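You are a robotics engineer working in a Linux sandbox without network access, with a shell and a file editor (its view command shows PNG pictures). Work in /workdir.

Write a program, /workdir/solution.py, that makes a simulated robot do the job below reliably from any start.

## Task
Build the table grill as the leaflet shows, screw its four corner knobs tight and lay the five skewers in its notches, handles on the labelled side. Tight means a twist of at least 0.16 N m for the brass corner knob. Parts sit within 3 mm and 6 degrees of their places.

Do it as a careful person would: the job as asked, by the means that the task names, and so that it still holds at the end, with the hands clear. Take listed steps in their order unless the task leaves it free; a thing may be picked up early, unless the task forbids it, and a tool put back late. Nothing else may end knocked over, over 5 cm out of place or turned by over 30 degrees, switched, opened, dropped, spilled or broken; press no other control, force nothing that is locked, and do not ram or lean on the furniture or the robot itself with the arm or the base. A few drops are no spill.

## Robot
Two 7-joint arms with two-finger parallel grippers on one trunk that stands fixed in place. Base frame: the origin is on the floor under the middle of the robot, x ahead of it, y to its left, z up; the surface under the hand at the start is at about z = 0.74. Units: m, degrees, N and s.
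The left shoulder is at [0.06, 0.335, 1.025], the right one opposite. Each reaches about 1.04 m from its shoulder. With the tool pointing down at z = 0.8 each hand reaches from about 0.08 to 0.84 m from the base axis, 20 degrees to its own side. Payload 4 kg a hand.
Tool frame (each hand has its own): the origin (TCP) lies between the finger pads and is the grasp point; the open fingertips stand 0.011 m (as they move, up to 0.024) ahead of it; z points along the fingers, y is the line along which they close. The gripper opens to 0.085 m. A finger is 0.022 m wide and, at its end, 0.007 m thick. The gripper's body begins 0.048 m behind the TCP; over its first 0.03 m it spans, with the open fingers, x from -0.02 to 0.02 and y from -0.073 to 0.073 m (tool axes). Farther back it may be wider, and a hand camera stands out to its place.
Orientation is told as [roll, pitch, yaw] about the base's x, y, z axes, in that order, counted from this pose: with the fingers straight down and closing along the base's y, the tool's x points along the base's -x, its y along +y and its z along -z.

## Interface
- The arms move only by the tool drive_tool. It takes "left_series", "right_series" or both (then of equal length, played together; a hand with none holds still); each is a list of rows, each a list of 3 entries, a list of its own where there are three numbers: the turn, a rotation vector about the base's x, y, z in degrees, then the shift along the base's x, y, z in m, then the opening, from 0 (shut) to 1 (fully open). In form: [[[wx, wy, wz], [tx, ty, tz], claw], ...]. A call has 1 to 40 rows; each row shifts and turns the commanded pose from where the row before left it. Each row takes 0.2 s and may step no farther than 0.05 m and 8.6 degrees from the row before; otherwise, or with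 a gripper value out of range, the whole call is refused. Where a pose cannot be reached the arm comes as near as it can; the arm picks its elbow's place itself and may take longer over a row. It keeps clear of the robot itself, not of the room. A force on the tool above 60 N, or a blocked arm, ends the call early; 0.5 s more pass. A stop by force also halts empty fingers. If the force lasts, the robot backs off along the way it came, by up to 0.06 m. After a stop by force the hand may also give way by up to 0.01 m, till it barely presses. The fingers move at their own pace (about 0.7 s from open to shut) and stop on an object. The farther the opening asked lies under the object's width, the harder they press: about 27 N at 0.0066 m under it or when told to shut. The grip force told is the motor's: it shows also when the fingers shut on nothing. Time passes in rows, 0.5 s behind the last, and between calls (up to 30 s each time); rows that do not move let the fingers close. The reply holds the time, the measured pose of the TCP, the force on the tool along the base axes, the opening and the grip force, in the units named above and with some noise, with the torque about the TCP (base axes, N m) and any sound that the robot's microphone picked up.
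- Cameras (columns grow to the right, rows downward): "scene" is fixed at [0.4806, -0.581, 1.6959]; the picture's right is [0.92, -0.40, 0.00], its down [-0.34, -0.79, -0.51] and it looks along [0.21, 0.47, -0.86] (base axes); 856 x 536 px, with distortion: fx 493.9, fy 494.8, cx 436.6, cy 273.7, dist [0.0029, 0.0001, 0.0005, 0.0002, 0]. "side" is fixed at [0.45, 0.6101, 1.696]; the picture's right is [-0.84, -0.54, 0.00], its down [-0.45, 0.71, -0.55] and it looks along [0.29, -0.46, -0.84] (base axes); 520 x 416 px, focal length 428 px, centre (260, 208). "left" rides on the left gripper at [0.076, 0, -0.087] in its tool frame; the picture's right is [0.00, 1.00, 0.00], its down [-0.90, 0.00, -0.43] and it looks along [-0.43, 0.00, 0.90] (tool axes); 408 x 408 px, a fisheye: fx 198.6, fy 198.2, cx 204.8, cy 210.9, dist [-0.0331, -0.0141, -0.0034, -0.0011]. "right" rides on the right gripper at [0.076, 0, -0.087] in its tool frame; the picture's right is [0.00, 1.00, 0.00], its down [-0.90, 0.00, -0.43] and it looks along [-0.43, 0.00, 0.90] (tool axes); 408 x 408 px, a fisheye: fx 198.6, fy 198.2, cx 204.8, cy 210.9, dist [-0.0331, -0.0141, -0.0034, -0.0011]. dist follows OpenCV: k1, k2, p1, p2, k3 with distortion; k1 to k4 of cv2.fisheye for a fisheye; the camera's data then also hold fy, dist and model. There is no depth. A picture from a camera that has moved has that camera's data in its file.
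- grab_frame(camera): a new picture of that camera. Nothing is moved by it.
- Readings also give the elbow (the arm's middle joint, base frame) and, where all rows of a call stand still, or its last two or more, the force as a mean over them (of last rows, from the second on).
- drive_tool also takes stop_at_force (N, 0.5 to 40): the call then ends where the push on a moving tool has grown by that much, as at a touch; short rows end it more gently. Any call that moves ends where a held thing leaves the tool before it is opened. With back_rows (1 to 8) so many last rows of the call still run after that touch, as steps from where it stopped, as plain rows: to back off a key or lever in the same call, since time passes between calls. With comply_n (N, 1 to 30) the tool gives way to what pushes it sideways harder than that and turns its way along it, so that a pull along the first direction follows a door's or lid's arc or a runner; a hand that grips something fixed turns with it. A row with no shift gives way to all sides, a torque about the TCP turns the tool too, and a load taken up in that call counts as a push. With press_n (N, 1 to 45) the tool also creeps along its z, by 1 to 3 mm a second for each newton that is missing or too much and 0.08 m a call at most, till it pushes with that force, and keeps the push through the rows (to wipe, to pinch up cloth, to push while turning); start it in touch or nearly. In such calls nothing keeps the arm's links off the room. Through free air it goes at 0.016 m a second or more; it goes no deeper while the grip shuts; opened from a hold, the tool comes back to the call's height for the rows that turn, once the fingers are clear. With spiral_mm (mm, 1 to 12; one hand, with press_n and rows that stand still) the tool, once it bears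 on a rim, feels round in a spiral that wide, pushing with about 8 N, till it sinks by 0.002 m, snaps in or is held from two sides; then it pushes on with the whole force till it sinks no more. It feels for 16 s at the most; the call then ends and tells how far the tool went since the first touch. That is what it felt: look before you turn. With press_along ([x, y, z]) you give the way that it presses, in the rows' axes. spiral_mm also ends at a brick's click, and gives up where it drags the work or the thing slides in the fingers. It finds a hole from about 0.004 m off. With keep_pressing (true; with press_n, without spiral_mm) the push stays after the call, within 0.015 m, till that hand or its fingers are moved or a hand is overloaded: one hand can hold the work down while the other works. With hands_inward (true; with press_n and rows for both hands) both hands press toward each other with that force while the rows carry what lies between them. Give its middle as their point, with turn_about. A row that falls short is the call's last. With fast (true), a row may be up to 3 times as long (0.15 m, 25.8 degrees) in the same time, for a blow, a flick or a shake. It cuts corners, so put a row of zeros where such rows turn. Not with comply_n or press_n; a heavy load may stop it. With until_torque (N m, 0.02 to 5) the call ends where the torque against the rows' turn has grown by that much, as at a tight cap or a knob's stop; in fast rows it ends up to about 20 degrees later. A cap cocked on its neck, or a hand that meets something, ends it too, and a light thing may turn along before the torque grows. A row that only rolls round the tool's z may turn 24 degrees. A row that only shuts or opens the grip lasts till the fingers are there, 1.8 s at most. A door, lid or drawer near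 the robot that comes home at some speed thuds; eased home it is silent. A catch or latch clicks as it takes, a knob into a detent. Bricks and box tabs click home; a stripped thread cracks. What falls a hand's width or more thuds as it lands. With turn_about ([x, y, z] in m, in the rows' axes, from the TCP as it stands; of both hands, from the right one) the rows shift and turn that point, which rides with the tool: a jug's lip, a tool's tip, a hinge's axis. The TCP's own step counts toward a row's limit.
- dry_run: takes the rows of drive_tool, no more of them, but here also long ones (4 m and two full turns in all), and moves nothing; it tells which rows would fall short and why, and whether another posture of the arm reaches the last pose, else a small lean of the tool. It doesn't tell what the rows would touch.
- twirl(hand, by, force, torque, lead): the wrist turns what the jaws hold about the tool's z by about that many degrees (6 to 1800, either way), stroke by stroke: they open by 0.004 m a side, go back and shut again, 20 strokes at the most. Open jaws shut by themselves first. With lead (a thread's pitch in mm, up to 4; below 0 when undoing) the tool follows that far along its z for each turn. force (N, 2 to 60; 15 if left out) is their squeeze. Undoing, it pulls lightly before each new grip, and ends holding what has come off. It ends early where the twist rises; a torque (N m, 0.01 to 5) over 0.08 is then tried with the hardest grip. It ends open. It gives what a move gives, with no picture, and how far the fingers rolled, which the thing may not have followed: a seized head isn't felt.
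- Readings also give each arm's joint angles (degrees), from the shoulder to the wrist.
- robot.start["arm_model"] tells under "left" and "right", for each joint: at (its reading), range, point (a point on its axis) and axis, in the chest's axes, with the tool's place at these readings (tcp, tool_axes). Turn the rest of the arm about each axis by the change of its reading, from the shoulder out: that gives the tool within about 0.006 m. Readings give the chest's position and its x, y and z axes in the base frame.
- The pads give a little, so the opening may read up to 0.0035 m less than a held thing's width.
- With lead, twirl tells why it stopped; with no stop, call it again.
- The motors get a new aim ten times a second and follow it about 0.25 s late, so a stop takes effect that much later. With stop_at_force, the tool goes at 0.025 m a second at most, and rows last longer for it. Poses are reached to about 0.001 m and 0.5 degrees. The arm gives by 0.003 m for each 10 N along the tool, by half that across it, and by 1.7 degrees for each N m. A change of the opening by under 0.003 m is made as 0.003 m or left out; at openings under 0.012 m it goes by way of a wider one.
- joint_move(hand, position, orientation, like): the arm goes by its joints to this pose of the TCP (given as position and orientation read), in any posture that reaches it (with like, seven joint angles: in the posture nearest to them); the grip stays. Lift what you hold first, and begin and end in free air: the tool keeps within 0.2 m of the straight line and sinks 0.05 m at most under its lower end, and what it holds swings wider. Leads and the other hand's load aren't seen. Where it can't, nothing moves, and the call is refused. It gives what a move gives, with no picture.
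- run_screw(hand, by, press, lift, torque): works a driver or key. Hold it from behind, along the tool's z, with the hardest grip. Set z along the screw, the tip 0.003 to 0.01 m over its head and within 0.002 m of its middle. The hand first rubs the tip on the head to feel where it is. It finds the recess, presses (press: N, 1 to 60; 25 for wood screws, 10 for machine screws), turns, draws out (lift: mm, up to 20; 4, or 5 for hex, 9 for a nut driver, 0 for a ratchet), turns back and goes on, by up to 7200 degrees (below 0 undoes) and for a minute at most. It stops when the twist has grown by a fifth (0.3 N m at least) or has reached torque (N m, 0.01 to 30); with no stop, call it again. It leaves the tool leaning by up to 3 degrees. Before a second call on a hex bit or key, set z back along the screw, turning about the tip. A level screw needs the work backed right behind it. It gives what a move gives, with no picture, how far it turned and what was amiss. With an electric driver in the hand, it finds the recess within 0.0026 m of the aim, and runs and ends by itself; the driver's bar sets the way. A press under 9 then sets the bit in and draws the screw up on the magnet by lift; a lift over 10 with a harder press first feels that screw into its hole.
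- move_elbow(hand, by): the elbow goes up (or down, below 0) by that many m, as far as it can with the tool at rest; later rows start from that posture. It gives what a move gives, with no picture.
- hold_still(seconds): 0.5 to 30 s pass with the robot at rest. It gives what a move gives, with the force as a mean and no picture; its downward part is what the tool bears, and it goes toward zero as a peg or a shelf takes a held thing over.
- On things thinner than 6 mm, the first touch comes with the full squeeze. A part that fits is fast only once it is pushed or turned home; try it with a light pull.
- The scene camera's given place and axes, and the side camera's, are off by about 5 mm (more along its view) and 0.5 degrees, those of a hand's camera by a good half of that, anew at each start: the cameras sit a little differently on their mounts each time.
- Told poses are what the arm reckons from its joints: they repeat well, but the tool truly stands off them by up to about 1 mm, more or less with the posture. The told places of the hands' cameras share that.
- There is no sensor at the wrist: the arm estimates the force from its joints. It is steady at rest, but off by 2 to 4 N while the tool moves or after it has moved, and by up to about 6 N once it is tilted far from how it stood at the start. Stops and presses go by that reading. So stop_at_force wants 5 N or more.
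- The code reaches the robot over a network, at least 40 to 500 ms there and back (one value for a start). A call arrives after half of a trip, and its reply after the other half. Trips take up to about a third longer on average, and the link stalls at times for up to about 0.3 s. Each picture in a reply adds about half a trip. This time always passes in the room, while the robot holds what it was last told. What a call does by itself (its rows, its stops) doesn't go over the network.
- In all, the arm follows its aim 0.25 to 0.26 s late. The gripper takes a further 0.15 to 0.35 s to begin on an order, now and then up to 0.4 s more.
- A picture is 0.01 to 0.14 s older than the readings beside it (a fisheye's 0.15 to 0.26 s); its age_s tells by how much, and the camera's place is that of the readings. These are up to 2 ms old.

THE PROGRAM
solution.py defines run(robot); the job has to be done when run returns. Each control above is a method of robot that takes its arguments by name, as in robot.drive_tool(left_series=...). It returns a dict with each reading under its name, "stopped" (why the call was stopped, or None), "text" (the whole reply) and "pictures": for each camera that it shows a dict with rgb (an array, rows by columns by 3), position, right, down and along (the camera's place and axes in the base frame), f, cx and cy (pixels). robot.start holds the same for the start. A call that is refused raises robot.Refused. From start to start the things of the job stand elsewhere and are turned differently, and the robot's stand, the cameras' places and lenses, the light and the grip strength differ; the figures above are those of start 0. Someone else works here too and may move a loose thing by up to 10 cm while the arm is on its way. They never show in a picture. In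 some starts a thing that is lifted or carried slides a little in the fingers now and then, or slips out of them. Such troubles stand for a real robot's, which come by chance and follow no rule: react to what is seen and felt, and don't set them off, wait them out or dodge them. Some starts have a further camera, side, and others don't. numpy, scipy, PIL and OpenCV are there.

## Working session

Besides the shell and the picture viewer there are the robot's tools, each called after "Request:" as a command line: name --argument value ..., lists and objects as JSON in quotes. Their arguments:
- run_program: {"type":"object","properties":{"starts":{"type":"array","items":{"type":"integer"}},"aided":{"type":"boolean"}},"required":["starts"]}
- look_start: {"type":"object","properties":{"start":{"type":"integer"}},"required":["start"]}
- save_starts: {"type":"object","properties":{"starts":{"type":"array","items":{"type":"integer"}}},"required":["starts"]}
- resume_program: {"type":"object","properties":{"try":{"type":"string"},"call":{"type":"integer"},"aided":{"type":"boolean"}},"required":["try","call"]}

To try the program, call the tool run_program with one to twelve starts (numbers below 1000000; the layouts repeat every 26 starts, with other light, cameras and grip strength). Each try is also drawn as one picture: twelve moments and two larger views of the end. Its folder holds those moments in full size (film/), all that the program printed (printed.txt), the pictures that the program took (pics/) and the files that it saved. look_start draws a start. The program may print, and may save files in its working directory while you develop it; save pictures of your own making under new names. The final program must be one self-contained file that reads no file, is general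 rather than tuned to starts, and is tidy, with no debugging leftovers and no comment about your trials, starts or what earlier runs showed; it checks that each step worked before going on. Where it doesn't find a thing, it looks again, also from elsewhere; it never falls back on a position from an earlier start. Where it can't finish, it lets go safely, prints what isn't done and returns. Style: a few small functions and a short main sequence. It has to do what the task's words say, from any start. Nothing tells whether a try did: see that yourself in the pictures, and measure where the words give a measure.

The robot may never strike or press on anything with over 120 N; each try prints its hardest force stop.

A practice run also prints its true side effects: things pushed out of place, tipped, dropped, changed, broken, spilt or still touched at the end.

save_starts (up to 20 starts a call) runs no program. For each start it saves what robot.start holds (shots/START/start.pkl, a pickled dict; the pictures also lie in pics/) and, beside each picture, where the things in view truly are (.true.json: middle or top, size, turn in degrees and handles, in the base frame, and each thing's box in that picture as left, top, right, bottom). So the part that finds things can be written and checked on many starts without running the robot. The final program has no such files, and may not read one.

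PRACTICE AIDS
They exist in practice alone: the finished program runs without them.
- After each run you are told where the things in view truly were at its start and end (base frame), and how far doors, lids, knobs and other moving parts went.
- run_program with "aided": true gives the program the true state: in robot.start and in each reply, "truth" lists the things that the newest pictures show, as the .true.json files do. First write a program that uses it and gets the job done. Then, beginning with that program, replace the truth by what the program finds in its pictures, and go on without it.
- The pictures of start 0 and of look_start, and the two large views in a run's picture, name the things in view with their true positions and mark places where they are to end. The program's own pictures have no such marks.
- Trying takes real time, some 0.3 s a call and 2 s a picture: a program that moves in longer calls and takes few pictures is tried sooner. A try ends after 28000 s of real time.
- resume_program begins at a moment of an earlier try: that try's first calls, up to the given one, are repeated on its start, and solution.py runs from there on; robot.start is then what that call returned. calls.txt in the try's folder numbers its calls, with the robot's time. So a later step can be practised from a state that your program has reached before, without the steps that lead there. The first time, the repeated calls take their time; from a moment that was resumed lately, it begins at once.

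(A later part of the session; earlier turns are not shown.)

```bash
cd /workdir && cat src/d_arms.py; grep -n -B8 -A14 drag runs/031_start132/log.txt | cut -c1-220
```

```text
# ---------------------------------------------------------------- the arms

UPPER_ARM, FOREARM, WRIST = 0.4208, 0.3143, 0.3094
REACH = 0.728
CLEAR_HEIGHT = TABLE + 0.18


def hand_down(p, facing, lean=0.0, toward=0.0):
    """The fingers down but for a lean toward one compass direction, with the camera on the side of another."""
    return Pose(p, turn(turn(Z, toward) @ -Y, lean) @ turn(Z, facing) @ turn(X, 180))


class Arm:
    def __init__(self, robot, state, name):
        self.robot, self.state, self.name = robot, state, name
        self.side = 1 if name == "left" else -1
        self.shoulder = state["chest position"] + vec(0.06, 0.335 * self.side, 0)
        self.home = hand_down((0.46, 0.51 * self.side, 1.0), 0)
        self.opening = min(self.gap, OPEN)
        self.eye, self.bias, self.white = Pose(), 0 * X, None
        self.load, self.grasp, self.plan = None, None, None
        self.hold = None     # the tool's pose, as the arm reckons it, in the load's frame

    def read(self, key):
        return self.state[f"{self.name}_{key}"]

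    @property
    def pose(self):
        R = Rotation.from_euler("xyz", self.read("orientation"), degrees=True).as_matrix()
        return Pose(self.read("position") + self.bias, R @ turn(Y, 180))

    @property
    def gap(self):
        return float(self.read("finger_gap"))

    @property
    def balls(self):
        """The hand with what it holds, in the tool frame."""
        balls = hand_balls(round(self.gap, 3))
        if self.load is None:
            return balls
        hull = self.load.kind.hull
        return np.vstack([balls, np.c_[self.hold.inv() @ hull[:, :3], hull[:, 3]]])

    @property
    def body(self):
        """Balls that fill the hand and the arm where they are now."""
        balls, pose, elbow = hand_balls(round(self.gap, 3)), self.pose, self.read("elbow")
        links = np.vstack([np.linspace(pose.back(WRIST).p, elbow, 7), np.linspace(elbow, self.shoulder, 8)])
        return np.vstack([np.c_[pose @ balls[:, :3], balls[:, 3]], np.c_[links, np.full(15, 0.065)]])

    def posture(self, poses):
        """For tool poses, with the elbow up and a little out: the reach to the wrist, and in degrees the wrist's bend,
        the forearm's roll, the hand's whole twist against the elbow's hinge and the upper arm's stoop."""
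        way = poses.back(WRIST).p - self.shoulder
        reach, way = norm(way), unit(way)
        hinge, length = unit(np.cross(Z + 0.2 * self.side * Y, way)), np.clip(reach, 0.2, 0.734)[..., None]
        ahead = (UPPER_ARM ** 2 - FOREARM ** 2 + length ** 2) / (2 * length)
        forearm = unit((length - ahead) * way - np.sqrt(UPPER_ARM ** 2 - ahead ** 2) * np.cross(way, hinge))
        roll = np.degrees(np.arctan2(dot(hinge, poses.z), dot(np.cross(hinge, forearm), poses.z)))
        hinge = hinge - (forearm + poses.z) * (dot(hinge, poses.z) / (1 + dot(forearm, poses.z)))[..., None]
        twist = np.degrees(np.arctan2(-dot(hinge, poses.x), -dot(hinge, poses.y)))
        return reach, angle(forearm, poses.z), roll, twist, angle(way, Z) - np.degrees(np.arccos(ahead[..., 0] / UPPER_ARM))

    def cramp(self, poses):
        """By how many degrees tool poses take the wrist or the shoulder too near to where they stop or flip over."""
        _, bend, _, _, stoop = self.posture(poses)
        return np.max([bend - 106, 20 - bend, 8 - stoop], axis=0)

    def strain(self, poses):
        """How awkward tool poses are for this arm; endless where it can't take them."""
        (reach, _, roll, twist, _), cramp = self.posture(poses), self.cramp(poses)
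        wrist, spin = poses.back(WRIST).p, np.abs(twist) + 0.6 * np.abs(roll)
        able = (reach < REACH) & (reach > 0.33) & (cramp < 0) & (spin < 155)
        able &= (wrist[..., 0] > 0.25) & (wrist[..., 1] * self.side > -0.26) & (wrist[..., 2] > TABLE + 0.1)
        cost = 2 * np.exp((reach - REACH) / 0.012) + 1.5 * np.exp(cramp / 8) + 1.5 * np.exp((spin - 155) / 15)
        return np.where(able, cost + np.clip((np.abs(roll) - 75) / 8, 0, 3), np.inf)

    def eased(self, pose):
        """A pose drawn in toward the shoulder as far as it takes to make it an easy one."""
        pulls = np.linspace(0, 0.2, 21)
        poses = pose + pulls[:, None] * unit((self.shoulder - pose.back(WRIST).p) * (1, 1, 0))
        return poses[(self.strain(poses) + 30 * pulls).argmin()]

    def between(self, start, end, t, twist):
        """Poses on the way from one with that twist: the wrist goes straight, and the hand turns the way it is free to."""
        tilt = unit(np.cross(start.z, end.z)) * angle(start.z, end.z)
        roll = rotvec((turn(tilt) @ start.R).T @ end.R)[2]
        roll += 360 * np.round((self.posture(end)[3] - twist - roll) / 360)
        R = turn(tilt, t) @ start.R @ turn(Z, t * roll)
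        return Pose(start.back(WRIST).p + t[:, None] * (end.back(WRIST).p - start.back(WRIST).p), R).back(-WRIST)

    def path(self, targets, step=0.048, spin=8.4):
        joints = self.read("joint angles")
        chain, twist, t = [self.pose[None]], self.side * (joints[4] + joints[6]), np.linspace(0, 1, 81)
        for target in targets:
            poses = self.between(chain[-1][-1], target, t, twist)
            steps, reach = poses[:-1].twist_to(poses[1:]), self.posture(poses)[0]
            elbow = np.sqrt(np.maximum(UPPER_ARM + FOREARM - reach, 0)) / 0.06
            need = np.max([norm(steps[:, :3]) * MM / step, norm(steps[:, 3:]) / spin, np.abs(np.diff(elbow))], axis=0)
            gone = np.cumsum(np.r_[0, need + 1e-6])
            ticks = np.interp(np.linspace(0, gone[-1], int(gone[-1]) + 2), gone, t)
            chain.append(self.between(chain[-1][-1], target, ticks[1:], twist))
            twist = self.posture(target)[3]
        return Pose.join(chain)

    def rows(self, path, rest=0):
        claw = min(self.opening / OPEN, 1.0)
        steps = [[rotvec(b.R @ a.R.T).tolist(), (b.p - a.p).tolist(), claw] for a, b in zip(path[:-1], path[1:])]
        return steps + [[[0, 0, 0], [0, 0, 0], claw]] * rest

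    def call(self, control, **arguments):
        try:
            reply = getattr(self.robot, control)(**arguments)
        except self.robot.Refused as refusal:
            raise Trouble(f"{control} was refused: {refusal}")
        self.state.update(reply)
        if reply.get('heard'): note(1, 'heard', reply['heard'], control)  #dev
        return reply

    def drive(self, rows, **options):
        """Tells whether a touch or a twist, if one was asked for, ended the rows early."""
        for i in range(0, len(rows), 40):
            reply = self.call("drive_tool", **{f"{self.name}_series": rows[i:i + 40]}, **options)
            stopped = reply["stopped"]
            if self.load is not None and self.opening == 0 and ("left the tool" in str(stopped) or self.gap < 0.4 * self.grasp.width):
                self.load.pose = self.pose @ self.hold.inv()
                thing, self.load = self.load, None
                raise Slip(thing)
            if "force" in str(stopped) and not options:
                raise Trouble(f"the {self.name} hand struck something: {stopped}")
            if "out of reach" in reply["text"] or (stopped and not options):
                note(0, 'stuck', self.name, stopped, self.read('position'), self.read('orientation'), self.read('joint angles'), self.read('force'), reply['text'][:500].replace('\n', ' '))  #dev
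                raise Stuck(f"the {self.name} arm stopped short: {stopped or 'out of reach'}")
            if stopped:
                return True
        return False

    def move(self, *targets, step=0.048, spin=8.4, rest=0, **options):
        return self.drive(self.rows(self.path(targets, step, spin), rest), **options)

    def settle(self, target):
        """Comes to rest at a pose close by, taking out what the arm falls short of it."""
        for _ in range(3):
            self.move(target, step=0.01, spin=3, rest=1)
            if norm(self.pose.twist_to(target) * (1, 1, 1, 2, 2, 2)) < 0.4:
                return

    def open_to(self, opening):
        self.opening = opening
        self.drive(self.rows(self.pose[None], 1))

    def raised(self, pose, height=CLEAR_HEIGHT):
        balls = self.balls
        return self.eased(pose + Z * max(height - ((pose @ balls[:, :3])[:, 2] - balls[:, 3]).min(), 0))

    def detours(self, target):
        """Lists of poses by way of which a target may be reached: the plain ones, then some drawn by lot."""
        start, random = self.pose, np.random.default_rng(0)
        up, down, direct = self.raised(start), self.raised(target), self.path([target], 0.02, 2)
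        middle = direct[len(direct) // 2]
        hub = Pose((min(middle.p[0], 0.55), *middle.p[1:]), turn(np.cross(middle.z, -Z), 50) @ middle.R)
        yield from ([], [up], [down], [up, down], [up, self.raised(hub, CLEAR_HEIGHT + 0.05), down])
        for i in range(24):
            out, into = (end.back(random.choice((0, 0.05))) + random.uniform(0, 0.12) * Z for end in (start, target))
            height = CLEAR_HEIGHT + random.uniform(0, 0.08)
            high = (out, hub + random.normal(0, 0.06, 3), into) if i % 2 else (out, into)
            yield [out, *(self.raised(pose, height) for pose in high), into]

    def route(self, target, solids):
        """The first way to a pose that keeps well clear of these solids and of the joints' ends, else the clearest."""
        ways = []
        for vias in self.detours(target):
            poses = self.path(vias + [target], 0.02, 8)
            reach, cramp = self.posture(poses)[0], self.cramp(poses)
            gaps, gone = solids.clearance(poses, self.balls), np.cumsum(norm(np.diff(poses.p, axis=0, prepend=poses.p[:1])))
            wanted = np.minimum(np.minimum(gaps[0] + 0.15 * gone, gaps[-1] + 0.15 * (gone[-1] - gone)), 0.03)
            if gaps.min() > min(0.004, gaps[0] - 0.001, gaps[-1] - 0.001) and reach.max() < max(reach[0], reach[-1], REACH) + 0.002:
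                ways.append(((gaps - wanted).min() - 0.02 * (cramp.max() > max(cramp[0], 0) + 6), vias))
                if ways[-1][0] > -0.003 - 0.001 * len(ways):
                    break
        if not ways:
            raise NoWay(f"no clear way for the {self.name} arm")
        vias = max(ways, key=lambda way: way[0])[1]
        note(2, 'travel', self.name, len(ways), len(vias), '%.3f' % max(w[0] for w in ways))  #dev
        return [via for via in vias for _ in range(2)] + [target]

    def travel(self, target, solids):
        """Goes to a pose; where the arm sticks it tries more slowly, and at last from a fresh posture."""
        for attempt, pace in enumerate((1, 0.5, 0.6)):
            joints, roll = self.read("joint angles"), self.posture(self.pose)[2]
            try:
                if attempt == 2 or joints[1] < -15 or (joints[5] < -15 and abs(roll) < 90):
                    self.unwind(solids)
                self.move(*self.route(target, solids), step=0.048 * pace, spin=8.4 * pace, rest=1)
                return self.lift_elbow()
            except Stuck:
                if attempt == 2 or norm(self.read("force")) > 15:
                    raise

    def reckon(self, joints):
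        """The tool's poses for rows of joint angles."""
        model, pose = self.state["arm_model"][self.name], Pose(self.state["chest position"], np.transpose(self.state["chest axes"]))
        for point, axis, changes in zip(model["point"], model["axis"], (joints - model["at"]).T):
            pose = pose @ spun(axis, changes, point)
        return pose @ Pose(model["tcp"], np.transpose(model["tool_axes"]))

    def unwind(self, solids):
        """Goes up and then by its joints to an easy posture, in short stages and in the order that keeps clearest."""
        with contextlib.suppress(Trouble):
            self.move(*self.route(self.raised(self.pose, CLEAR_HEIGHT + 0.05), solids), rest=1)
        start, easy = vec(*self.read("joint angles")), vec(-15, 25, 0, 80, 0, 70, 0)
        halfways = start + (easy - start) * np.repeat(grid(*[(0.5, 0, 1)] * 3), (1, 3, 3), axis=1)
        ways = [np.vstack([np.linspace(start, halfway, 16), np.linspace(halfway, easy, 16)]) for halfway in halfways]
        way = max(ways, key=lambda way: solids.clearance(self.reckon(way), self.balls).clip(-1, 0.05).sum())
        note(0, 'unwind', self.name, start, way[16], solids.clearance(self.reckon(way), self.balls).min())  #dev
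        for joints, pose in zip(way[3::4], self.reckon(way[3::4])):
            orientation = Rotation.from_matrix(pose.R @ turn(Y, 180)).as_euler("xyz", degrees=True)
            self.call("joint_move", hand=self.name, position=pose.p.tolist(), orientation=orientation.tolist(), like=joints.tolist())

    def lift_elbow(self):
        way = unit(self.pose.back(WRIST).p - self.shoulder)
        if angle(np.cross(way, self.read("elbow") - self.shoulder), np.cross(way, Z + 0.2 * self.side * Y)) > 50:
            note(1, 'elbow', self.name, self.read("elbow"))  #dev
            self.call("move_elbow", hand=self.name, by=0.25)
235- 414 c164 p60     travel right 4 2 0.002
236- 417 c166 p61     merits long wall 6 0.64 0.72 0.29 0.68 0.77
237- 417 c166 p61   refined 0.81 0.88 long wall [670. 187. 780.] err [ 2.1 16.7 -1.6] yaw 0.2 tilt 23.8/49.0
238- 417 c166 p61 plan long wall right 6.1 True [670. 187. 780.] lean 45 slant 14 
239- 417 c166 p61     travel right 2 1 -0.001
240- 422 c168 p62     merits long wall 9 0.78 0.75 0.18 0.36 0.80
241- 422 c168 p62   refined 0.84 0.93 long wall [669. 173. 785.] err [0.8 3.5 2.6] yaw 0.2 tilt 50.5/49.0
242- 422 c168 p62 !! While fitting long wall 1: the long wall lies otherwise than it seemed.
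243: 422 c168 p62 drag long wall left [669. 173. 785.] [ -0. -45.   0.] lean 0
244- 422 c168 p62     travel right 2 1 0.003
245- 429 c168 p62     travel left 3 1 0.000
246: 439 c168 p62   dragged [  1. -46. -26.] [2.0, 1.0, -0.9] None
247- 441 c168 p62     travel left 1 0 0.000
248- 442 c168 p63     travel left 1 0 0.002
249- 446 c168 p64     travel left 3 1 0.002
250- 450 c171 p65     long wall 0.84 0.76 0.49 0.11 0.07
251- 450 c173 p65     merits long wall 0 0.84 0.81 0.22 0.42 0.84
252- 450 c173 p65   found long wall [669. 172. 783.] err [1.4 1.6 1.1] yaw -0.1 tilt 48.5/49.0
253: 450 c173 p65 drag long wall left [669. 172. 783.] [ -0. -45.   0.] lean 0
254- 450 c173 p65     travel left 1 1 -0.002
255: 465 c173 p65   dragged [ -0. -44. -24.] [0.6, 1.1, -1.1] None
256- 466 c173 p65     travel left 1 0 0.000
257- 468 c173 p66     travel left 1 0 0.011
258- 471 c173 p67     travel left 2 1 0.012
259- 476 c176 p68     long wall 0.81 0.80 0.76 0.14 -0.00
260- 476 c177 p68     merits long wall 0 0.79 0.77 0.40 0.71 0.79
261- 476 c177 p68   found long wall [670. 170. 782.] err [1.5 0.4 0.5] yaw -0.0 tilt 47.3/49.0
262- 476 c178 p68     shut in? end wall 0.0
263- 476 c178 p68     shut in? end wall 0.1
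264- 476 c179 p68     shut in? knob 4.7
265- 476 c179 p68     shut in? skewer inf
266- 476 c179 p68 plan long wall right 6.7 True [670. 170. 782.] lean 45 slant 28 
267- 476 c179 p68     travel left 1 0 0.000
268- 485 c179 p68     travel right 3 1 0.017
269- 490 c180 p69     travel right 2 1 0.001
```

```bash
cd /workdir && grep -n -B6 -A6 "stuck" runs/031_start140/log.txt | cut -c1-420 | head -80
```

```text
77- 110 c 95 p22   refined 0.75 0.51 grate [948. 323. 750.] err [-1.4  0.5 -3.8] yaw 0.2 tilt 0.5/0.0
78- 110 c 95 p22 plan grate left 4.5 True [948. 323. 742.] lean 30 slant 0 
79- 110 c 95 p22     travel left 2 1 0.003
80- 116 c 97 p23     merits grate 0 0.76 0.74 0.59 0.66 0.76
81- 116 c 97 p23   refined 0.76 1.12 grate [948. 325. 753.] err [-0.7  1.6 -1. ] yaw 0.2 tilt 0.1/0.0
82- 125 c 97 p23   gap 0.0121 short [ 0.  -0.3 -0.5 -0.  -0.1  0.1]
83: 128 c 97 p23 stuck left stopped in row 8 (left hand): the arm was blocked; the commanded pose is now the measured one [0.9328, 0.3258, 0.7772] [0.5, 28.3, 167.3] [-3.7, 83.3, -13.4, 12.0, 5.1, 57.8, 16.4] [-1.2, -1.8, -4.7] time: 128.1 left_position: [0.9328, 0.3258, 0.7772] left_orientation: [0.5, 28.3, 167.3] left_force: [-1.2, -1.8, -4.7] left_ft_torque: [0.0, -0.18, -0.06] left_finger_gap: 0.0121 left_grip_fo
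84- 128 c 97 p23 !! While fitting grate 1: the left arm stopped short: stopped in row 8 (left hand): the arm was blocked; the commanded pose is now the measured one.
85: 131 c 97 p23 stuck left stopped in row 8 (left hand): the arm was blocked; the commanded pose is now the measured one [0.9259, 0.3246, 0.7791] [0.9, 26.7, 167.5] [-3.3, 84.0, -13.0, 9.2, 5.0, 61.4, 16.2] [-0.7, -1.5, -4.2] time: 130.8 left_position: [0.9259, 0.3246, 0.7791] left_orientation: [0.9, 26.7, 167.5] left_force: [-0.7, -1.5, -4.2] left_ft_torque: [0.01, -0.24, -0.02] left_finger_gap: 0.0121 left_grip_fo
86- 131 c 97 p23 !! While fitting grate 1: the left arm stopped short: stopped in row 8 (left hand): the arm was blocked; the commanded pose is now the measured one.
87: 134 c 97 p23 stuck left stopped in row 8 (left hand): the arm was blocked; the commanded pose is now the measured one [0.9168, 0.3241, 0.7815] [1.5, 24.7, 167.7] [-3.0, 84.3, -12.7, 7.2, 4.8, 65.2, 15.9] [-1.1, -1.3, -2.7] time: 133.6 left_position: [0.9168, 0.3241, 0.7815] left_orientation: [1.5, 24.7, 167.7] left_force: [-1.1, -1.3, -2.7] left_ft_torque: [0.08, -0.01, -0.09] left_finger_gap: 0.0121 left_grip_fo
88- 134 c 97 p23 !! While fitting grate 1: the left arm stopped short: stopped in row 8 (left hand): the arm was blocked; the commanded pose is now the measured one.
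89- 136 c 99 p23     travel left 1 0 -0.003
90- 146 c100 p23     shut in? end wall 0.0
91- 146 c100 p23     shut in? end wall 0.2
92- 146 c100 p23     shut in? knob 3.0
93- 146 c100 p23     shut in? skewer 2.6
```

```bash
cd /workdir && grep -v "travel\|merits\|shut in" runs/031_start138/log.txt | cut -c1-200 | tail -70; echo ------; grep -v "travel\|merits\|shut in" runs/031_start132/log.txt | cut -c1-300 | tail -40
```

```text
 515 c178 p78 plan end wall left 0.9 True [553. 114. 778.] lean 30 slant 0 
 520 c179 p79   refined 0.97 0.92 end wall [540. 115. 778.] err [-1.4 -0.4  0. ] yaw -0.1 tilt 0.6/1.0
 529 c179 p79   gap 0.002 short [-0.   0.4 -0.5 -0.1 -0.4 -0.1]
 542 c180 p81     pan 0.54 pan [705.  35. 801.] err [-0.4 -0.3 -0. ] yaw -0.1 tilt 0.0/0.0
 542 c181 p81   slid [ 0.7  0.  -0.2  0.   0.  -0.4] 1.21
 542 c181 p81   held end wall [ 703. -110.  911.] err [-1.1 -1.   0.4] yaw -0.3 tilt 0.1/0.0
 542 c181 p81   line up 0.097 [-1.4 -0.8 -0.6 -0.1  0.1 -0.2]
 551 c181 p83     pan 0.55 pan [705.  35. 801.] err [-0.2 -0.4 -0. ] yaw -0.1 tilt 0.0/0.0
 551 c182 p83   slid [-0.3 -0.  -0.1 -0.  -0.1 -0.3] 1.12
 551 c182 p83   held end wall [ 705. -109.  891.] err [-0.3 -1.  -0.2] yaw 0.2 tilt 0.3/0.0
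 551 c182 p83   line up 0.075 [ 0.1  0.5  0.8  0.1 -0.3  0.3]
 562 c183 p85     pan 0.54 pan [705.  34. 801.] err [-0.2 -0.6 -0. ] yaw -0.1 tilt 0.0/0.0
 562 c183 p85   slid [ 0.6  0.  -0.2  0.   0.  -0.2] 1.14
 562 c183 p85   held end wall [ 704. -109.  881.] err [-0.5 -0.3 -0.6] yaw -0.5 tilt 0.5/1.0
 562 c183 p85   feet [66.4 66.3] [ 0.1 -0.1  0.3 -0.5 -0.1 -0.4] [1.2, 0.2, -4.2]
 580 c185 p88     pan 0.53 pan [704.  34. 801.] err [-0.6 -1.  -0. ] yaw -0.1 tilt 0.0/0.0
 580 c186 p88   refined 0.97 0.93 end wall [ 704. -110.  816.] err [-0.8 -1.3  1.2] yaw 0.2 tilt 0.0/0.0
 580 c186 p88 misfit end wall 0.55
 580 c187 p88 plan end wall left 1.0 True [566. -51. 768.] lean 15 slant 29 
 590 c188 p90   refined 1.03 0.74 end wall [554. -50. 761.] err [-1.2 -0.1  0.1] yaw -0.6 tilt 35.4/36.0
 590 c189 p90 plan end wall left 0.9 True [565. -51. 769.] lean 15 slant 29 
 596 c190 p91   refined 1.12 1.34 end wall [554. -51. 761.] err [-1.1 -0.5  0.2] yaw -0.5 tilt 35.4/36.0
 605 c190 p91   gap 0.0053 short [-0.4 -0.9  0.9 -0.2  0.1  0.1]
 619 c190 p91 STAGED DROP end wall [645. 403. 772.]
 619 c190 p91 !! While fitting end wall 2: the end wall has slipped from the hand.
 628 c192 p94     end wall 1.10 1.10 1.10 0.12
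 628 c194 p94   found end wall [645. 394. 748.] err [ 0.8 -3.  -6.9] yaw -0.7 tilt 103.4/90.0
 628 c194 p94 !! While fitting end wall 2: there is no way to move the end wall.
 641 c197 p97     end wall 1.14 1.14 1.14 0.10
 641 c198 p97   found end wall [644. 398. 755.] err [ 0.3  0.9 -0.1] yaw -0.6 tilt 89.1/90.0
 641 c202 p97 plan end wall left 22.2 False [644. 398. 741.] lean 90 slant 0 [517. -63. 741.]
 654 c204 p99   refined 1.19 1.26 end wall [645. 394. 747.] err [ 0.5 -3.  -8. ] yaw -0.6 tilt 105.2/90.0
 654 c204 p99 !! While fitting end wall 2: there is no way to move the end wall.
 663 c206 p102     end wall 1.11 1.11 1.11 0.00
 663 c207 p102   found end wall [644. 394. 747.] err [ 0.3 -3.2 -8.1] yaw -0.6 tilt 104.8/90.0
 663 c208 p102 !! While fitting end wall 2: there is no way to move the end wall.
 674 c210 p105     end wall 1.02 1.02 1.02 0.12
 674 c211 p105   found end wall [645. 394. 748.] err [ 0.9 -3.1 -7.4] yaw -0.6 tilt 104.1/90.0
 674 c212 p105 !! While fitting end wall 2: there is no way to move the end wall.
 686 c214 p108     end wall 1.01 1.01 1.01 0.02
 686 c215 p108   found end wall [644. 396. 755.] err [ 0.5 -1.1  0. ] yaw -0.7 tilt 91.0/90.0
 686 c219 p108 plan end wall left 22.9 False [644. 396. 741.] lean 90 slant 0 [517. -69. 741.]
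 700 c221 p110   refined 1.06 0.93 end wall [644. 394. 736.] err [  0.3  -2.9 -18.7] yaw -0.6 tilt 59.0/90.0
 700 c221 p110 !! While fitting end wall 2: there is no way to move the end wall.
 709 c222 p113     end wall 1.14 1.13 1.11 0.17
 709 c223 p113   found end wall [644. 394. 748.] err [ 0.5 -3.1 -7. ] yaw -0.8 tilt 103.5/90.0
 709 c224 p113 !! While fitting end wall 2: there is no way to move the end wall.
 721 c226 p116     end wall 1.08 1.08 1.08 0.21
 721 c227 p116   found end wall [644. 394. 747.] err [ 0.3 -3.1 -8.2] yaw -0.7 tilt 105.6/90.0
 721 c227 p116 !! While fitting end wall 2: there is no way to move the end wall.
 733 c229 p119     end wall 1.12 1.12 1.12 -0.07
 733 c230 p119   found end wall [644. 398. 755.] err [ 0.3  0.7 -0.1] yaw -0.6 tilt 89.1/90.0
 733 c235 p119 plan end wall left 24.1 False [644. 397. 741.] lean 90 slant 0 [517.  42. 741.]
 747 c236 p121   refined 1.16 1.27 end wall [645. 394. 748.] err [ 0.6 -2.8 -7.2] yaw -0.6 tilt 103.9/90.0
 747 c236 p121 !! While fitting end wall 2: there is no way to move the end wall.
 756 c238 p124     end wall 1.16 1.16 1.15 -0.02
 756 c239 p124   found end wall [644. 397. 755.] err [ 0.4  0.3 -0.4] yaw -0.6 tilt 89.8/90.0
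 756 c244 p124 plan end wall left 22.6 False [644. 397. 741.] lean 90 slant 0 [517. -52. 741.]
 766 c244 p124   elbow left [0.292, 0.661, 1.1419]
 773 c246 p126   refined 1.27 1.11 end wall [644. 397. 755.] err [ 0.4 -0.1  0.1] yaw -0.6 tilt 90.3/90.0
 773 c251 p126 plan end wall left 23.4 False [644. 397. 741.] lean 90 slant 0 [517.  34. 741.]
 783 c252 p127   refined 1.24 1.18 end wall [645. 394. 746.] err [ 0.8 -3.  -8.8] yaw -0.6 tilt 105.3/90.0
 791 c252 p127 !! While fitting end wall 2: the fingers met something on the way to the end wall.
 794 c252 p127 !! While fitting end wall 2: there is no way to move the end wall.
 802 c254 p130     end wall 1.20 1.20 1.19 0.10
 802 c256 p130   found end wall [645. 394. 747.] err [ 0.8 -3.5 -7.8] yaw -0.8 tilt 104.4/90.0
 802 c256 p130 !! While fitting end wall 2: there is no way to move the end wall.
 814 c258 p133     end wall 0.98 0.98 0.97 0.24
 814 c259 p133   found end wall [645. 394. 748.] err [ 0.5 -3.3 -7.3] yaw -0.6 tilt 103.8/90.0
 822 c259 p133 !! Not done: fitting end wall 2.
------
 383 c156 p56   refined 0.68 0.69 long wall [673. 199. 779.] err [3.2 1.3 1.4] yaw 0.2 tilt 4.5/2.0
 390 c156 p56 !! While fitting long wall 1: the fingers met something on the way to the long wall.
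 393 c158 p56 plan long wall right 4.7 True [673. 199. 779.] lean 44 slant 0 
 401 c160 p58   refined 0.72 0.79 long wall [669. 187. 782.] err [ 1.1 16.6  0.1] yaw 0.2 tilt 25.6/49.0
 401 c160 p58 plan long wall right 5.6 True [669. 187. 782.] lean 45 slant 14 
 406 c162 p59   refined 0.81 0.81 long wall [669. 174. 785.] err [1.  4.2 3. ] yaw 0.1 tilt 50.5/49.0
 406 c162 p59 !! While fitting long wall 1: the long wall lies otherwise than it seemed.
 406 c164 p59 plan long wall right 6.6 True [669. 174. 785.] lean 45 slant 28 
 417 c166 p61   refined 0.81 0.88 long wall [670. 187. 780.] err [ 2.1 16.7 -1.6] yaw 0.2 tilt 23.8/49.0
 417 c166 p61 plan long wall right 6.1 True [670. 187. 780.] lean 45 slant 14 
 422 c168 p62   refined 0.84 0.93 long wall [669. 173. 785.] err [0.8 3.5 2.6] yaw 0.2 tilt 50.5/49.0
 422 c168 p62 !! While fitting long wall 1: the long wall lies otherwise than it seemed.
 422 c168 p62 drag long wall left [669. 173. 785.] [ -0. -45.   0.] lean 0
 439 c168 p62   dragged [  1. -46. -26.] [2.0, 1.0, -0.9] None
 450 c171 p65     long wall 0.84 0.76 0.49 0.11 0.07
 450 c173 p65   found long wall [669. 172. 783.] err [1.4 1.6 1.1] yaw -0.1 tilt 48.5/49.0
 450 c173 p65 drag long wall left [669. 172. 783.] [ -0. -45.   0.] lean 0
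 465 c173 p65   dragged [ -0. -44. -24.] [0.6, 1.1, -1.1] None
 476 c176 p68     long wall 0.81 0.80 0.76 0.14 -0.00
 476 c177 p68   found long wall [670. 170. 782.] err [1.5 0.4 0.5] yaw -0.0 tilt 47.3/49.0
 476 c179 p68 plan long wall right 6.7 True [670. 170. 782.] lean 45 slant 28 
 495 c181 p70   refined 0.89 0.77 long wall [670. 174. 785.] err [1.9 3.8 2.6] yaw 0.2 tilt 49.9/49.0
 495 c182 p70 plan long wall right 7.6 True [670. 174. 785.] lean 45 slant 41 
 501 c184 p71   refined 0.88 0.79 long wall [669. 174. 785.] err [1.4 3.9 2.9] yaw -0.0 tilt 50.2/49.0
 514 c184 p71   gap 0.0231 short [-0.8  0.8  0.5 -0.3 -0.4 -0.2]
 518 c184 p71 !! While fitting long wall 1: the long wall has slipped from the hand.
 532 c184 p73 !! While fitting long wall 1: the left hand struck something: stopped in row 15 (left hand): the force on the tool passed its limit at 67 N (the readings are from after the stop); the commanded pose is now the measured one.
 532 c185 p73 !! While fitting long wall 1: there is no way to move the long wall.
 542 c188 p76     long wall 0.58 0.58 0.48 0.36 0.18 -0.13
 542 c191 p76     long wall 0.58 0.49 0.48 0.28 0.18 0.06 0.04
 542 c192 p76   found long wall [669. 170. 784.] err [0.9 0.1 1.6] yaw -0.1 tilt 46.0/49.0
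 542 c192 p76   found long wall [620. 155. 739.] err [-46.6 -15.3 -43. ] yaw 5.1 tilt 64.7/49.0
 542 c193 p76 plan long wall right 5.8 True [669. 170. 784.] lean 45 slant 28 
 561 c194 p78   refined 0.87 0.74 long wall [669. 173. 782.] err [1.  3.1 0.4] yaw 0.1 tilt 50.1/49.0
 561 c195 p78 plan long wall right 6.5 True [669. 173. 782.] lean 45 slant 28 
 567 c195 p78   elbow right [0.1361, 0.0751, 1.112]
 570 c196 p79   refined 0.86 0.87 long wall [669. 173. 782.] err [1.2 3.1 0.3] yaw 0.1 tilt 49.9/49.0
 584 c196 p79   gap 0.0185 short [ 0.1  0.   0.6 -0.1 -0.4  0.2]
 584 c196 p79 !! While fitting long wall 1: the long wall is not where it was.
 589 c196 p79 !! Not done: fitting long wall 1, fitting long wall 2, fitting end wall 1, fitting end wall 2.
```

```bash
cd /workdir && cat src/c_vision.py
```

```text
# ---------------------------------------------------------------- seeing

class View:
    """A picture of a hand's fisheye, with the layers of evidence that models are fitted to."""

    def __init__(self, picture, arm, others):
        self.rgb, self.arm = picture["rgb"], arm
        axes = np.transpose([picture["right"], picture["down"], picture["along"]])
        self.told = Pose(picture["position"], turn(rotvec(axes)))
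        self.focal, self.centre = vec(picture["f"], picture["fy"]), vec(picture["cx"], picture["cy"])
        self.lens = [*picture["dist"][::-1], 1]
        self.size, self.correction, self.cache = len(self.rgb), Pose(), None
        self.open = np.zeros(self.rgb.shape[:2], np.uint8)
        cv2.circle(self.open, self.centre.astype(int).tolist(), int(0.975 * picture["f"]), 1, -1)
        own = finger_balls(arm.gap)
        self.blank(self.open, self.told @ MOUNT.inv() @ own[:, :3], own[:, 3] * 1.3 + 0.001)
        self.blank(self.open, others[:, :3], others[:, 3] * 1.2)

    @property
    def camera(self):
        return self.correction @ (self.told + self.arm.bias) @ self.arm.eye

    def pixels(self, q):
        """Where points that are given in the camera's frame show."""
        r = np.sqrt(q[..., 0] ** 2 + q[..., 1] ** 2) + 1e-9
        theta = np.minimum(np.arctan2(r, q[..., 2]), 1.5)
        return q[..., :2] * (theta * np.polyval(self.lens, theta * theta) / r)[..., None] * self.focal + self.centre

    def project(self, points):
        return self.pixels(self.camera.inv() @ points)

    def index(self, pixels):
        whole = np.clip(pixels + 0.5, 0, self.size - 1).astype(int)
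        return whole[..., 1] * self.size + whole[..., 0]

    def sees(self, points):
        return self.open.take(self.index(self.project(points))) > 0

    def blank(self, layer, centres, radii):
        q = self.camera.inv() @ centres
        for pixel, radius, depth in zip(self.pixels(q), self.focal[0] * radii / norm(q), unit(q)[:, 2]):
            if depth > 0.1:
                cv2.circle(layer, pixel.round().astype(int).tolist(), int(radius + 1), 0, -1)

    @property
    def layers(self):
        """For each colour how well the pixels have it, then how dark they are and which way their edges run."""
        if self.cache is None:
            rgb = cv2.GaussianBlur(self.rgb / self.arm.white, None, 0.6).astype(np.float32)
            scale = rgb.max(2) + 0.05
            features = np.dstack([(rgb[..., 0] - rgb[..., 1]) / scale, (rgb[..., 1] - rgb[..., 2]) / scale, rgb.mean(2)])
            odds = np.array([(1 + (((features - mean) / spread) ** 2).sum(2) / 8) ** -5 for mean, spread in COLOURS.values()])
            slopes = cv2.Sobel(np.log(rgb + 0.1), -1, 1, 0) + 1j * cv2.Sobel(np.log(rgb + 0.1), -1, 0, 1)
            edge = (slopes ** 2).mean(2) / ((np.abs(slopes) ** 2).mean(2) + 0.08)
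            odds /= odds.sum(0)
            stack = [*(1.7 * odds - 0.7), 1.7 * (odds[LAYER["wood"]] + odds[LAYER["handle"]]) - 0.7]
            stack += [0.7 - 1.7 * odds[LAYER["red"]], np.clip(2 - 4 * features[..., 2], -1, 1)]
            stack += [cv2.GaussianBlur(-part, None, 1.0) for part in (edge.real, edge.imag)] + [self.open]
            self.cache = (np.array(stack) * self.open * 127).astype(np.int8)
        return self.cache

    def unexplained(self, colour, things):
        """The layers, blank where these things may show that colour."""
        free = self.open.copy()
        for thing in things:
            if colour in (thing.kind.colour, *thing.kind.mimics):
                self.blank(free, thing.pose @ thing.kind.cover[:, :3], thing.kind.cover[:, 3])
        return self.layers * free.view(np.int8)

    def patches(self, patches, poses, layers):
        """For each pose and patch: how large it shows, how well it has its colour, and whether it is in the picture."""
        poses = self.camera.inv() @ poses
        q = poses @ (patches[:, :3] * MM)
        at = self.index(self.pixels(q))
        facing = np.maximum(-dot(unit(q), patches[:, 3:6] @ np.swapaxes(poses.R, -1, -2)), 0)
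        facing *= dot(q, q).reshape(-1, len(patches)).mean(0) / dot(q, q)
        return facing / 127, layers.take(at + patches[:, 6].astype(int) * self.size ** 2), layers[LAYER["open"]].take(at)

    def agreement(self, kind, poses, layers, screens=None):
        """For each pose, how many square millimetres of the picture speak for it, and the most that could."""
        def in_sight(points):
            return 1 if screens is None else ~screens.hide(poses @ points, self.camera.p)

        facing, coloured, shown = self.patches(kind.patches, poses, layers)
        facing *= in_sight(kind.patches[:, :3] * MM)
        score, full, seen = dot(facing, coloured), dot(facing, shown), self.camera.inv() @ poses
        if kind.line_width:
            pixels = self.pixels(seen @ kind.line_points)
            way = unit(self.pixels(seen @ (kind.line_points + 1e-4 * kind.line_steps)) - pixels)
            at, length = self.index(pixels), kind.line_width * norm(kind.line_steps) * in_sight(kind.line_points + MM * Z)
            runs = (layers[LAYER["along"]].take(at) * (way[..., 0] ** 2 - way[..., 1] ** 2)
                    + layers[LAYER["askew"]].take(at) * 2 * way[..., 0] * way[..., 1])
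            score, full = score + runs @ length / 127, full + 0.6 * layers[LAYER["open"]].take(at) @ length / 127
        return score, full


class Edges:
    """A model's edge points in one view: how a twist moves them across themselves, and the picture's slope there."""
    steps = np.arange(-10, 10.01, 0.25)

    def __init__(self, view, kind, pose, solids, seat=Pose()):
        points, a, b = np.moveaxis(kind.edges, 1, 0)
        eye = (pose @ seat).inv() @ view.camera.p
        faces_a, faces_b = dot(eye - points, a) > 0, dot(eye - points, b) > 0
        keep = view.sees(pose @ seat @ points) & ((faces_a != faces_b) | (faces_a & (dot(a, b) < 0.7) & (not kind.outline_only)))
        keep[keep] = ~kind.edge_solids.hide(points[keep], eye)
        keep[keep] = ~solids.hide(pose @ seat @ points[keep], view.camera.p)
        points, way = seat @ points[keep], unit(np.cross(a, b)[keep]) @ seat.R.T
        pixels = view.project(pose @ points)
        along = unit(view.project(pose @ (points + 1e-4 * way)) - pixels)
        across = along[:, ::-1] * (1, -1)
        lines = pixels[:, None] + self.steps[:, None] * across[:, None]
        image = (view.rgb / view.arm.white) @ kind.channel
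        profile = sum(map_coordinates(image, (lines + k * along[:, None]).T[::-1], order=1).T for k in (-1, 0, 1)) / 3
        self.slope = np.pad(np.abs(profile[:, 6:] - profile[:, :-6]), ((0, 0), (3, 3)))
        per_mm = np.stack([dot(view.project(pose @ (points + 1e-5 * e)) - pixels, across) * 100 for e in np.eye(3)], 1)
        self.moves = np.hstack([per_mm, np.cross(points, per_mm) * np.radians(1) / MM])
        self.sway = -twists_about(pose.inv() @ view.camera).T

    def fit(self, twists):
        """How much slope lies under the edges after each of these twists."""
        every = np.arange(0, len(self.slope), 1 + len(self.slope) // 300)
        at = np.clip((twists @ self.moves[every].T - self.steps[0]) * 4 + 0.5, 0, len(self.steps) - 1).astype(int)
        return np.sqrt(np.minimum(self.slope[every], 0.3))[np.arange(len(every)), at].sum(-1)

    def match(self, twist):
        """For each point, the way to the edge that is nearest after a twist, and how much that edge counts."""
        before, peak, after = self.slope[:, :-2], self.slope[:, 1:-1], self.slope[:, 2:]
        miss = self.steps[1:-1] - (self.moves @ twist)[:, None]
        merit = (peak > after) * (peak >= before) * np.sqrt(peak) * np.exp(-miss ** 2 / 2)
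        best = np.arange(len(merit)), merit.argmax(1)
        offset = self.steps[best[1] + 1] + (0.125 * (before - after) / (before + after - 2 * peak - 1e-9))[best].clip(-0.2, 0.2)
        return offset, np.minimum(peak[best] / 0.12, 1) ** 2 * np.maximum(1 - (miss[best] / 1.6) ** 2, 0) ** 2

    def pull(self, twist, wobble):
        """Normal equations for the twist onto the nearest edges, weakened by what the arm's reckoning may be off by."""
        offset, weight = self.match(twist)
        H, b, A = self.moves.T * weight @ self.moves, self.moves.T @ (weight * offset), self.sway * wobble
        soften = np.linalg.inv(np.eye(6) + H @ A @ A.T)
        return soften @ H, soften @ b


WOBBLE = vec(0.4, 0.4, 0.4, 0.08, 0.08, 0.08)


def consensus(edges, scatter):
    """The twist that puts most edge points on edges, by a search that narrows down on its best samples."""
    random = np.random.default_rng(0)
    best, whiten = np.zeros((1, 6)), np.linalg.inv(scatter)
    for _ in range(8):
        samples = np.vstack([best, best[random.integers(len(best), size=400)] + random.normal(size=(400, len(scatter))) @ scatter])
        merit = sum(e.fit(samples) for e in edges) * (1 - 0.002 * norm(samples @ whiten) ** 2)
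        best = samples[np.argsort(-merit)[:12]]
        scatter = (best - best.mean(0)) * 0.2
    return best[0]


def fit_edges(kind, pose, views, solids, spread, wobble=WOBBLE, about=Pose(), fitted=()):
    """The pose near the given one at which the edges match, with those of the parts that are fitted to it."""
    start, scatter = pose, (spread[:, None] + 0.01) * twists_about(about)
    stiffness = np.linalg.inv(scatter.T @ scatter)
    for scale in (1, 0.3):
        edges = [Edges(view, kind, pose, solids) for view in views]
        edges += [Edges(view, part.kind, pose, screens, part.seat) for view in views for part, screens in fitted]
        twist = consensus(edges, scatter * scale)
        for _ in range(4):
            H, b = map(sum, zip(*[e.pull(twist, wobble) for e in edges]))
            twist = np.linalg.solve(H + stiffness, b + stiffness @ pose.twist_to(start))
        pose = pose.nudged(twist)
    return pose


def edge_share(kind, pose, views, solids):
    """How many of a model's edge points lie on edges in the pictures; it tends to a middling share where few show."""
    weights = np.concatenate([Edges(view, kind, pose, solids).match(np.zeros(6))[1] for view in views])
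    return (weights.sum() + 4) / (len(weights) + 10)


def calibrate(arm, pose, views, solids):
    """Finds how an arm's camera sits on its mount, and gives the pan's pose as that arm reckons it."""
    stiffness = np.diag(vec(9, 9, 0.5, 0.05, 0.05, 3, 3, 3, 3, 0.3, 0.3, 0.3) ** -2)
    for scale in (4, 1.5, 0.5):
        prior = stiffness @ np.concatenate([pose.twist_to(levelled(pose)), arm.eye.twist_to(Pose())])
        edges = [Edges(view, PAN, pose, solids) for view in views]
        links = [np.hstack([np.eye(6), e.sway]) for e in edges]
        twists = [consensus([e], scale * np.diag((1, 1, 1, 0.1, 0.1, 0.25))) for e in edges]
        for _ in range(4):
            pulls = [e.pull(twist, WOBBLE) for e, twist in zip(edges, twists)]
            H, b = sum(A.T @ p[0] @ A for A, p in zip(links, pulls)), sum(A.T @ p[1] for A, p in zip(links, pulls))
            change = np.linalg.solve(H + stiffness, b + prior)
            twists = [A @ change for A in links]
        pose, arm.eye = pose.nudged(change[:6]), arm.eye.nudged(change[6:])
    return pose


def levelled(pose):
    return Pose((*pose.p[:2], TABLE), turn(Z, np.degrees(np.arctan2(pose.x[1], pose.x[0]))))


def table_colour(views):
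    points = grid(np.arange(0.55, 1, 0.02), np.arange(-0.5, 0.5, 0.02), [TABLE])
    rgb = np.vstack([v.rgb.reshape(-1, 3)[v.index(v.project(points[v.sees(points)]))] for v in views]) + 1.0
    tint = np.log(rgb / rgb.mean(1, keepdims=True))
    return np.median(rgb[norm(tint - np.median(tint, axis=0)) < 0.06], axis=0)


def label_contrasts(pan, views):
    """For each view that shows the pan's near side, how much lighter that is where a label would be than beside it."""
    strip, contrasts = grid([-68], range(-115, 116, 10), (26, 28, 30)), []
    points, middle = pan @ (strip * MM), np.abs(strip[:, 1]) < 80
    for view in views:
        shown = view.sees(points) & (unit(points - view.camera.p) @ pan.x > 0.2)
        grey = view.rgb.mean(2).take(view.index(view.project(points))) + 1
        if min((shown & middle).sum(), (shown & ~middle).sum()) > 5:
            contrasts.append(np.median(grey[shown & middle]) / np.median(grey[shown & ~middle]))
    return contrasts


LIKELY, SURE = 0.5, 0.85     # merits


class Evidence:
    """Some views in which one kind of thing is looked for, leaving out what other things account for."""

    def __init__(self, kind, views, others):
        self.kind, self.views, self.solids = kind, views, solids_of(others)
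        self.layers = {view: view.unexplained(kind.colour, others) for view in views}
        self.rivals = solids_of([thing for thing in others if thing.kind is kind])

    def focus(self, point, count=5):
        """Keeps to the nearest of the views that show a point."""
        points = point + np.vstack([np.eye(2, 3), -np.eye(2, 3)]) * self.kind.spot_size * MM / 2
        hidden = {v: (~v.sees(points) | self.solids.hide(points, v.camera.p)).mean() for v in self.layers}
        ranked = sorted(hidden, key=lambda v: norm(v.camera.p - point) + hidden[v] / 2)
        self.views = ([v for v in ranked if hidden[v] < 0.7] or ranked)[:count]
        return self

    def tally(self, poses, screens=None):
        return map(sum, zip(*[view.agreement(self.kind, poses, self.layers[view], screens) for view in self.views]))

    def scores(self, poses):
        score, full = self.tally(poses)
        height = (poses @ self.kind.corners)[..., 2].min(-1) - TABLE
        unlikely = 30 * np.maximum(-height, 0) + 8 * np.clip(height, 0, 0.003) + np.clip(height, 0, 0.08)
        return score - self.kind.loose * unlikely * full

    def share(self, pose, unseen=0.0):
        """How much of what could speak for a pose does so; it tends to a given value where little is to be seen."""
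        (score, full), vague = self.tally(pose, self.solids), 0.1 * len(self.views) * self.kind.mean_size
        return (score + unseen * vague) / (full + vague)

    def merit(self, pose, unseen=0.0):
        """How well edges and colours bear out a pose: about 1 for a thing that is there, under a half for none."""
        if self.kind is PAN:
            return 2 * self.share(pose)
        return edge_share(self.kind, pose, self.views, self.solids) + 0.5 * self.share(pose, unseen)

    def credit(self, pose):
        """The merit of a pose, less what speaks against it: floating in the air, or having the place of another."""
        if self.rivals.distances(pose @ self.kind.spot).min() < 0:
            return 0.0
        gap = 0 if self.kind is PAN else self.solids.gaps(pose, self.kind.hull).min(initial=1)
        return self.focus(pose @ self.kind.spot).merit(pose) - 30 * max(gap - 0.006, 0)

    def best_twin(self, pose):
        """Of the poses that have one outline, the one that bears the marks in their places and rests on something."""
        kind, merits = self.kind, []
        if len(kind.twins) == 1:
            return pose
        for twin in pose @ kind.twins:
            points, solids = twin @ (kind.marks[:, :3] * MM), Solids.join([self.solids, kind.edge_solids.at(twin)])
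            merit = 0
            for view in self.views:
                facing, coloured, _ = view.patches(kind.marks, twin, view.layers)
                merit += (facing * coloured) @ ~solids.hide(points, view.camera.p) / norm(kind.marks[:, 3:6]).sum()
            gap = self.solids.distances(points).min()
            hovers = np.clip(gap, 0.003, 0.013) * (kind is END_WALL and abs(twin.z[2]) < 0.95)
            merits.append(merit + 100 * min(gap + 0.004, 0) - 40 * hovers + 0.1 * twin.z[2])
        return pose @ kind.twins[np.argmax(merits)]

    def refit(self, expected, spread, about, wobble=WOBBLE, others=()):
        """The best of the fits that begin at an expected pose, at where the colours lead from it, and at others."""
        seeds = [(expected, 0), (self.climb(expected[None], spread, about=about), 0.04), *others]
        fits = [fit_edges(self.kind, seed, self.views, self.solids, spread + 0.3 * (spread > 0), wobble, about) for seed, _ in seeds]
        merits = [self.merit(fit) - handicap for fit, (_, handicap) in zip(fits, seeds)]
        if others: note(2, 'merits', self.kind.name, np.argmax(merits), ' '.join('%.2f' % m for m in merits[:4] + [max(merits)]))  #dev
        return fits[np.argmax(merits)]

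    def sharpened(self, pose, upset, scale=0.5, guesses=()):
        """A roughly known pose made precise and turned the right way round; upset tells that the thing may have tumbled."""
        kind = self.kind
        return self.best_twin(self.refit(pose, scale * kind.spread, Pose(kind.spot), others=[*kind.lookalikes(pose, upset), *guesses]))

    def follow(self, seeds, spread=None, rounds=16):
        """A pose that the colours lead to from some seeds, set right by the edges."""
        kind, pose = self.kind, self.climb(seeds, spread, rounds)
        return pose if kind is PAN else fit_edges(kind, pose, self.views, self.solids, kind.spread / 2, about=Pose(kind.spot))

    def blobs(self, places, count):
        """The free points of a level grid, at the kind's heights, where most views show its colour."""
        kind, step = self.kind, norm(places[0, 1] - places[0, 0])
        points = np.array([places + Z * height * MM for height in kind.heights])
        votes = voters = 0
        for view, layers in self.layers.items():
            at, weight = view.index(view.project(points)), (0.35 / norm(points - view.camera.p)) ** 3
            votes, voters = votes + weight * layers[LAYER[kind.colour]].take(at), voters + weight * layers[LAYER["open"]].take(at)
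        share = np.array([cv2.GaussianBlur(level, None, kind.spot_size * MM / step / 3) for level in votes / (voters + 127)])
        found = []
        while len(found) < count and share.max() > -0.3:
            point = points.reshape(-1, 3)[share.argmax()]
            share[norm((points - point)[..., :2]) < 0.012 + kind.spot_size * MM / 2] = -1
            if self.solids.distances(point).min(initial=0) > -0.01:
                found.append(point)
        return found

    def climb(self, seeds, spread=None, rounds=16, about=None):
        """A random search from the best of some seeds, by twists along the axes of a frame on the thing."""
        random, about = np.random.default_rng(0), Pose(self.kind.spot) if about is None else about
        poses, scores = seeds, self.scores(seeds)
        for i in range(rounds):
            best = poses[np.argsort(-scores)[:max(1, 8 - i)]] @ about
            twists = random.normal(size=(len(best), 160 // len(best), 6)) * 0.85 ** i
            twists *= (random.random(twists.shape) < 0.6) * (np.arange(twists.shape[1]) > 0)[:, None]
            samples = best[:, None].nudged(twists * (self.kind.spread if spread is None else spread)) @ about.inv()
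            scores = self.scores(samples)
            poses, scores = samples[np.arange(len(best)), scores.argmax(1)], scores.max(1)
        return poses[0]

    def search(self, blob):
        """The best pose of the kind around a blob."""
        kind = self.kind
        self.focus(blob)
        turns = Pose.join([spun(Z, kind.yaws) @ tilt for tilt in kind.tilts])
        shifts = [0 * X] if kind.spot_size < 30 else grid((-0.02, 0, 0.02), (-0.02, 0, 0.02), [0])
        return self.follow(Pose.join([turns @ Pose(-kind.spot) + blob + shift for shift in shifts]))


class Thing:
    def __init__(self, kind, pose):
        self.kind, self.pose = kind, pose
        self.seat = None     # the place in the grill that it has taken
        self.tries = 0       # how often it has been gone for

    @property
    def middle(self):
        return self.pose @ self.kind.spot

    @property
    def solids(self):
        return self.kind.solids.at(self.pose)


def solids_of(things):
    return Solids.join([Solids(Pose([-Z]), np.zeros((1, 3)))] + [thing.solids for thing in things])


def level_grid(frame, xs, ys, step=0.005):
    xs, ys = np.arange(*xs, step), np.arange(*ys, step)
    return (frame @ grid(xs, ys, [0])).reshape(len(xs), len(ys), 3)


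def discover(kind, views, known, places, count, guesses=(), upset=False):
    """Up to so many new things of a kind, the clearest first; guesses are poses that are tried before all others."""
    evidence, found, tried = Evidence(kind, views, known), [], []
    poses = [evidence.focus(pose @ kind.spot).follow(pose[None], 0.2 * kind.spread, 8) for pose in guesses]
    while len(found) < count:
        credits = [evidence.credit(pose) for pose in poses]
        if max(credits, default=0) < SURE:
            blobs = [b for b in evidence.blobs(places, count - len(found) + 2) if all(norm(b - old) > 0.01 for old in tried)]
            tried, poses = tried + blobs, poses + [evidence.search(blob) for blob in blobs]
            credits = [evidence.credit(pose) for pose in poses]
        note(2, kind.name, ' '.join('%.2f' % c for c in np.sort(credits)[::-1][:7]))  #dev
        if max(credits, default=0) < LIKELY:
            break
        best = poses.pop(np.argmax(credits))
        found.append(Thing(kind, best if kind is PAN else evidence.focus(best @ kind.spot).sharpened(best, upset)))
        evidence = Evidence(kind, views, known + found)
    return found
```

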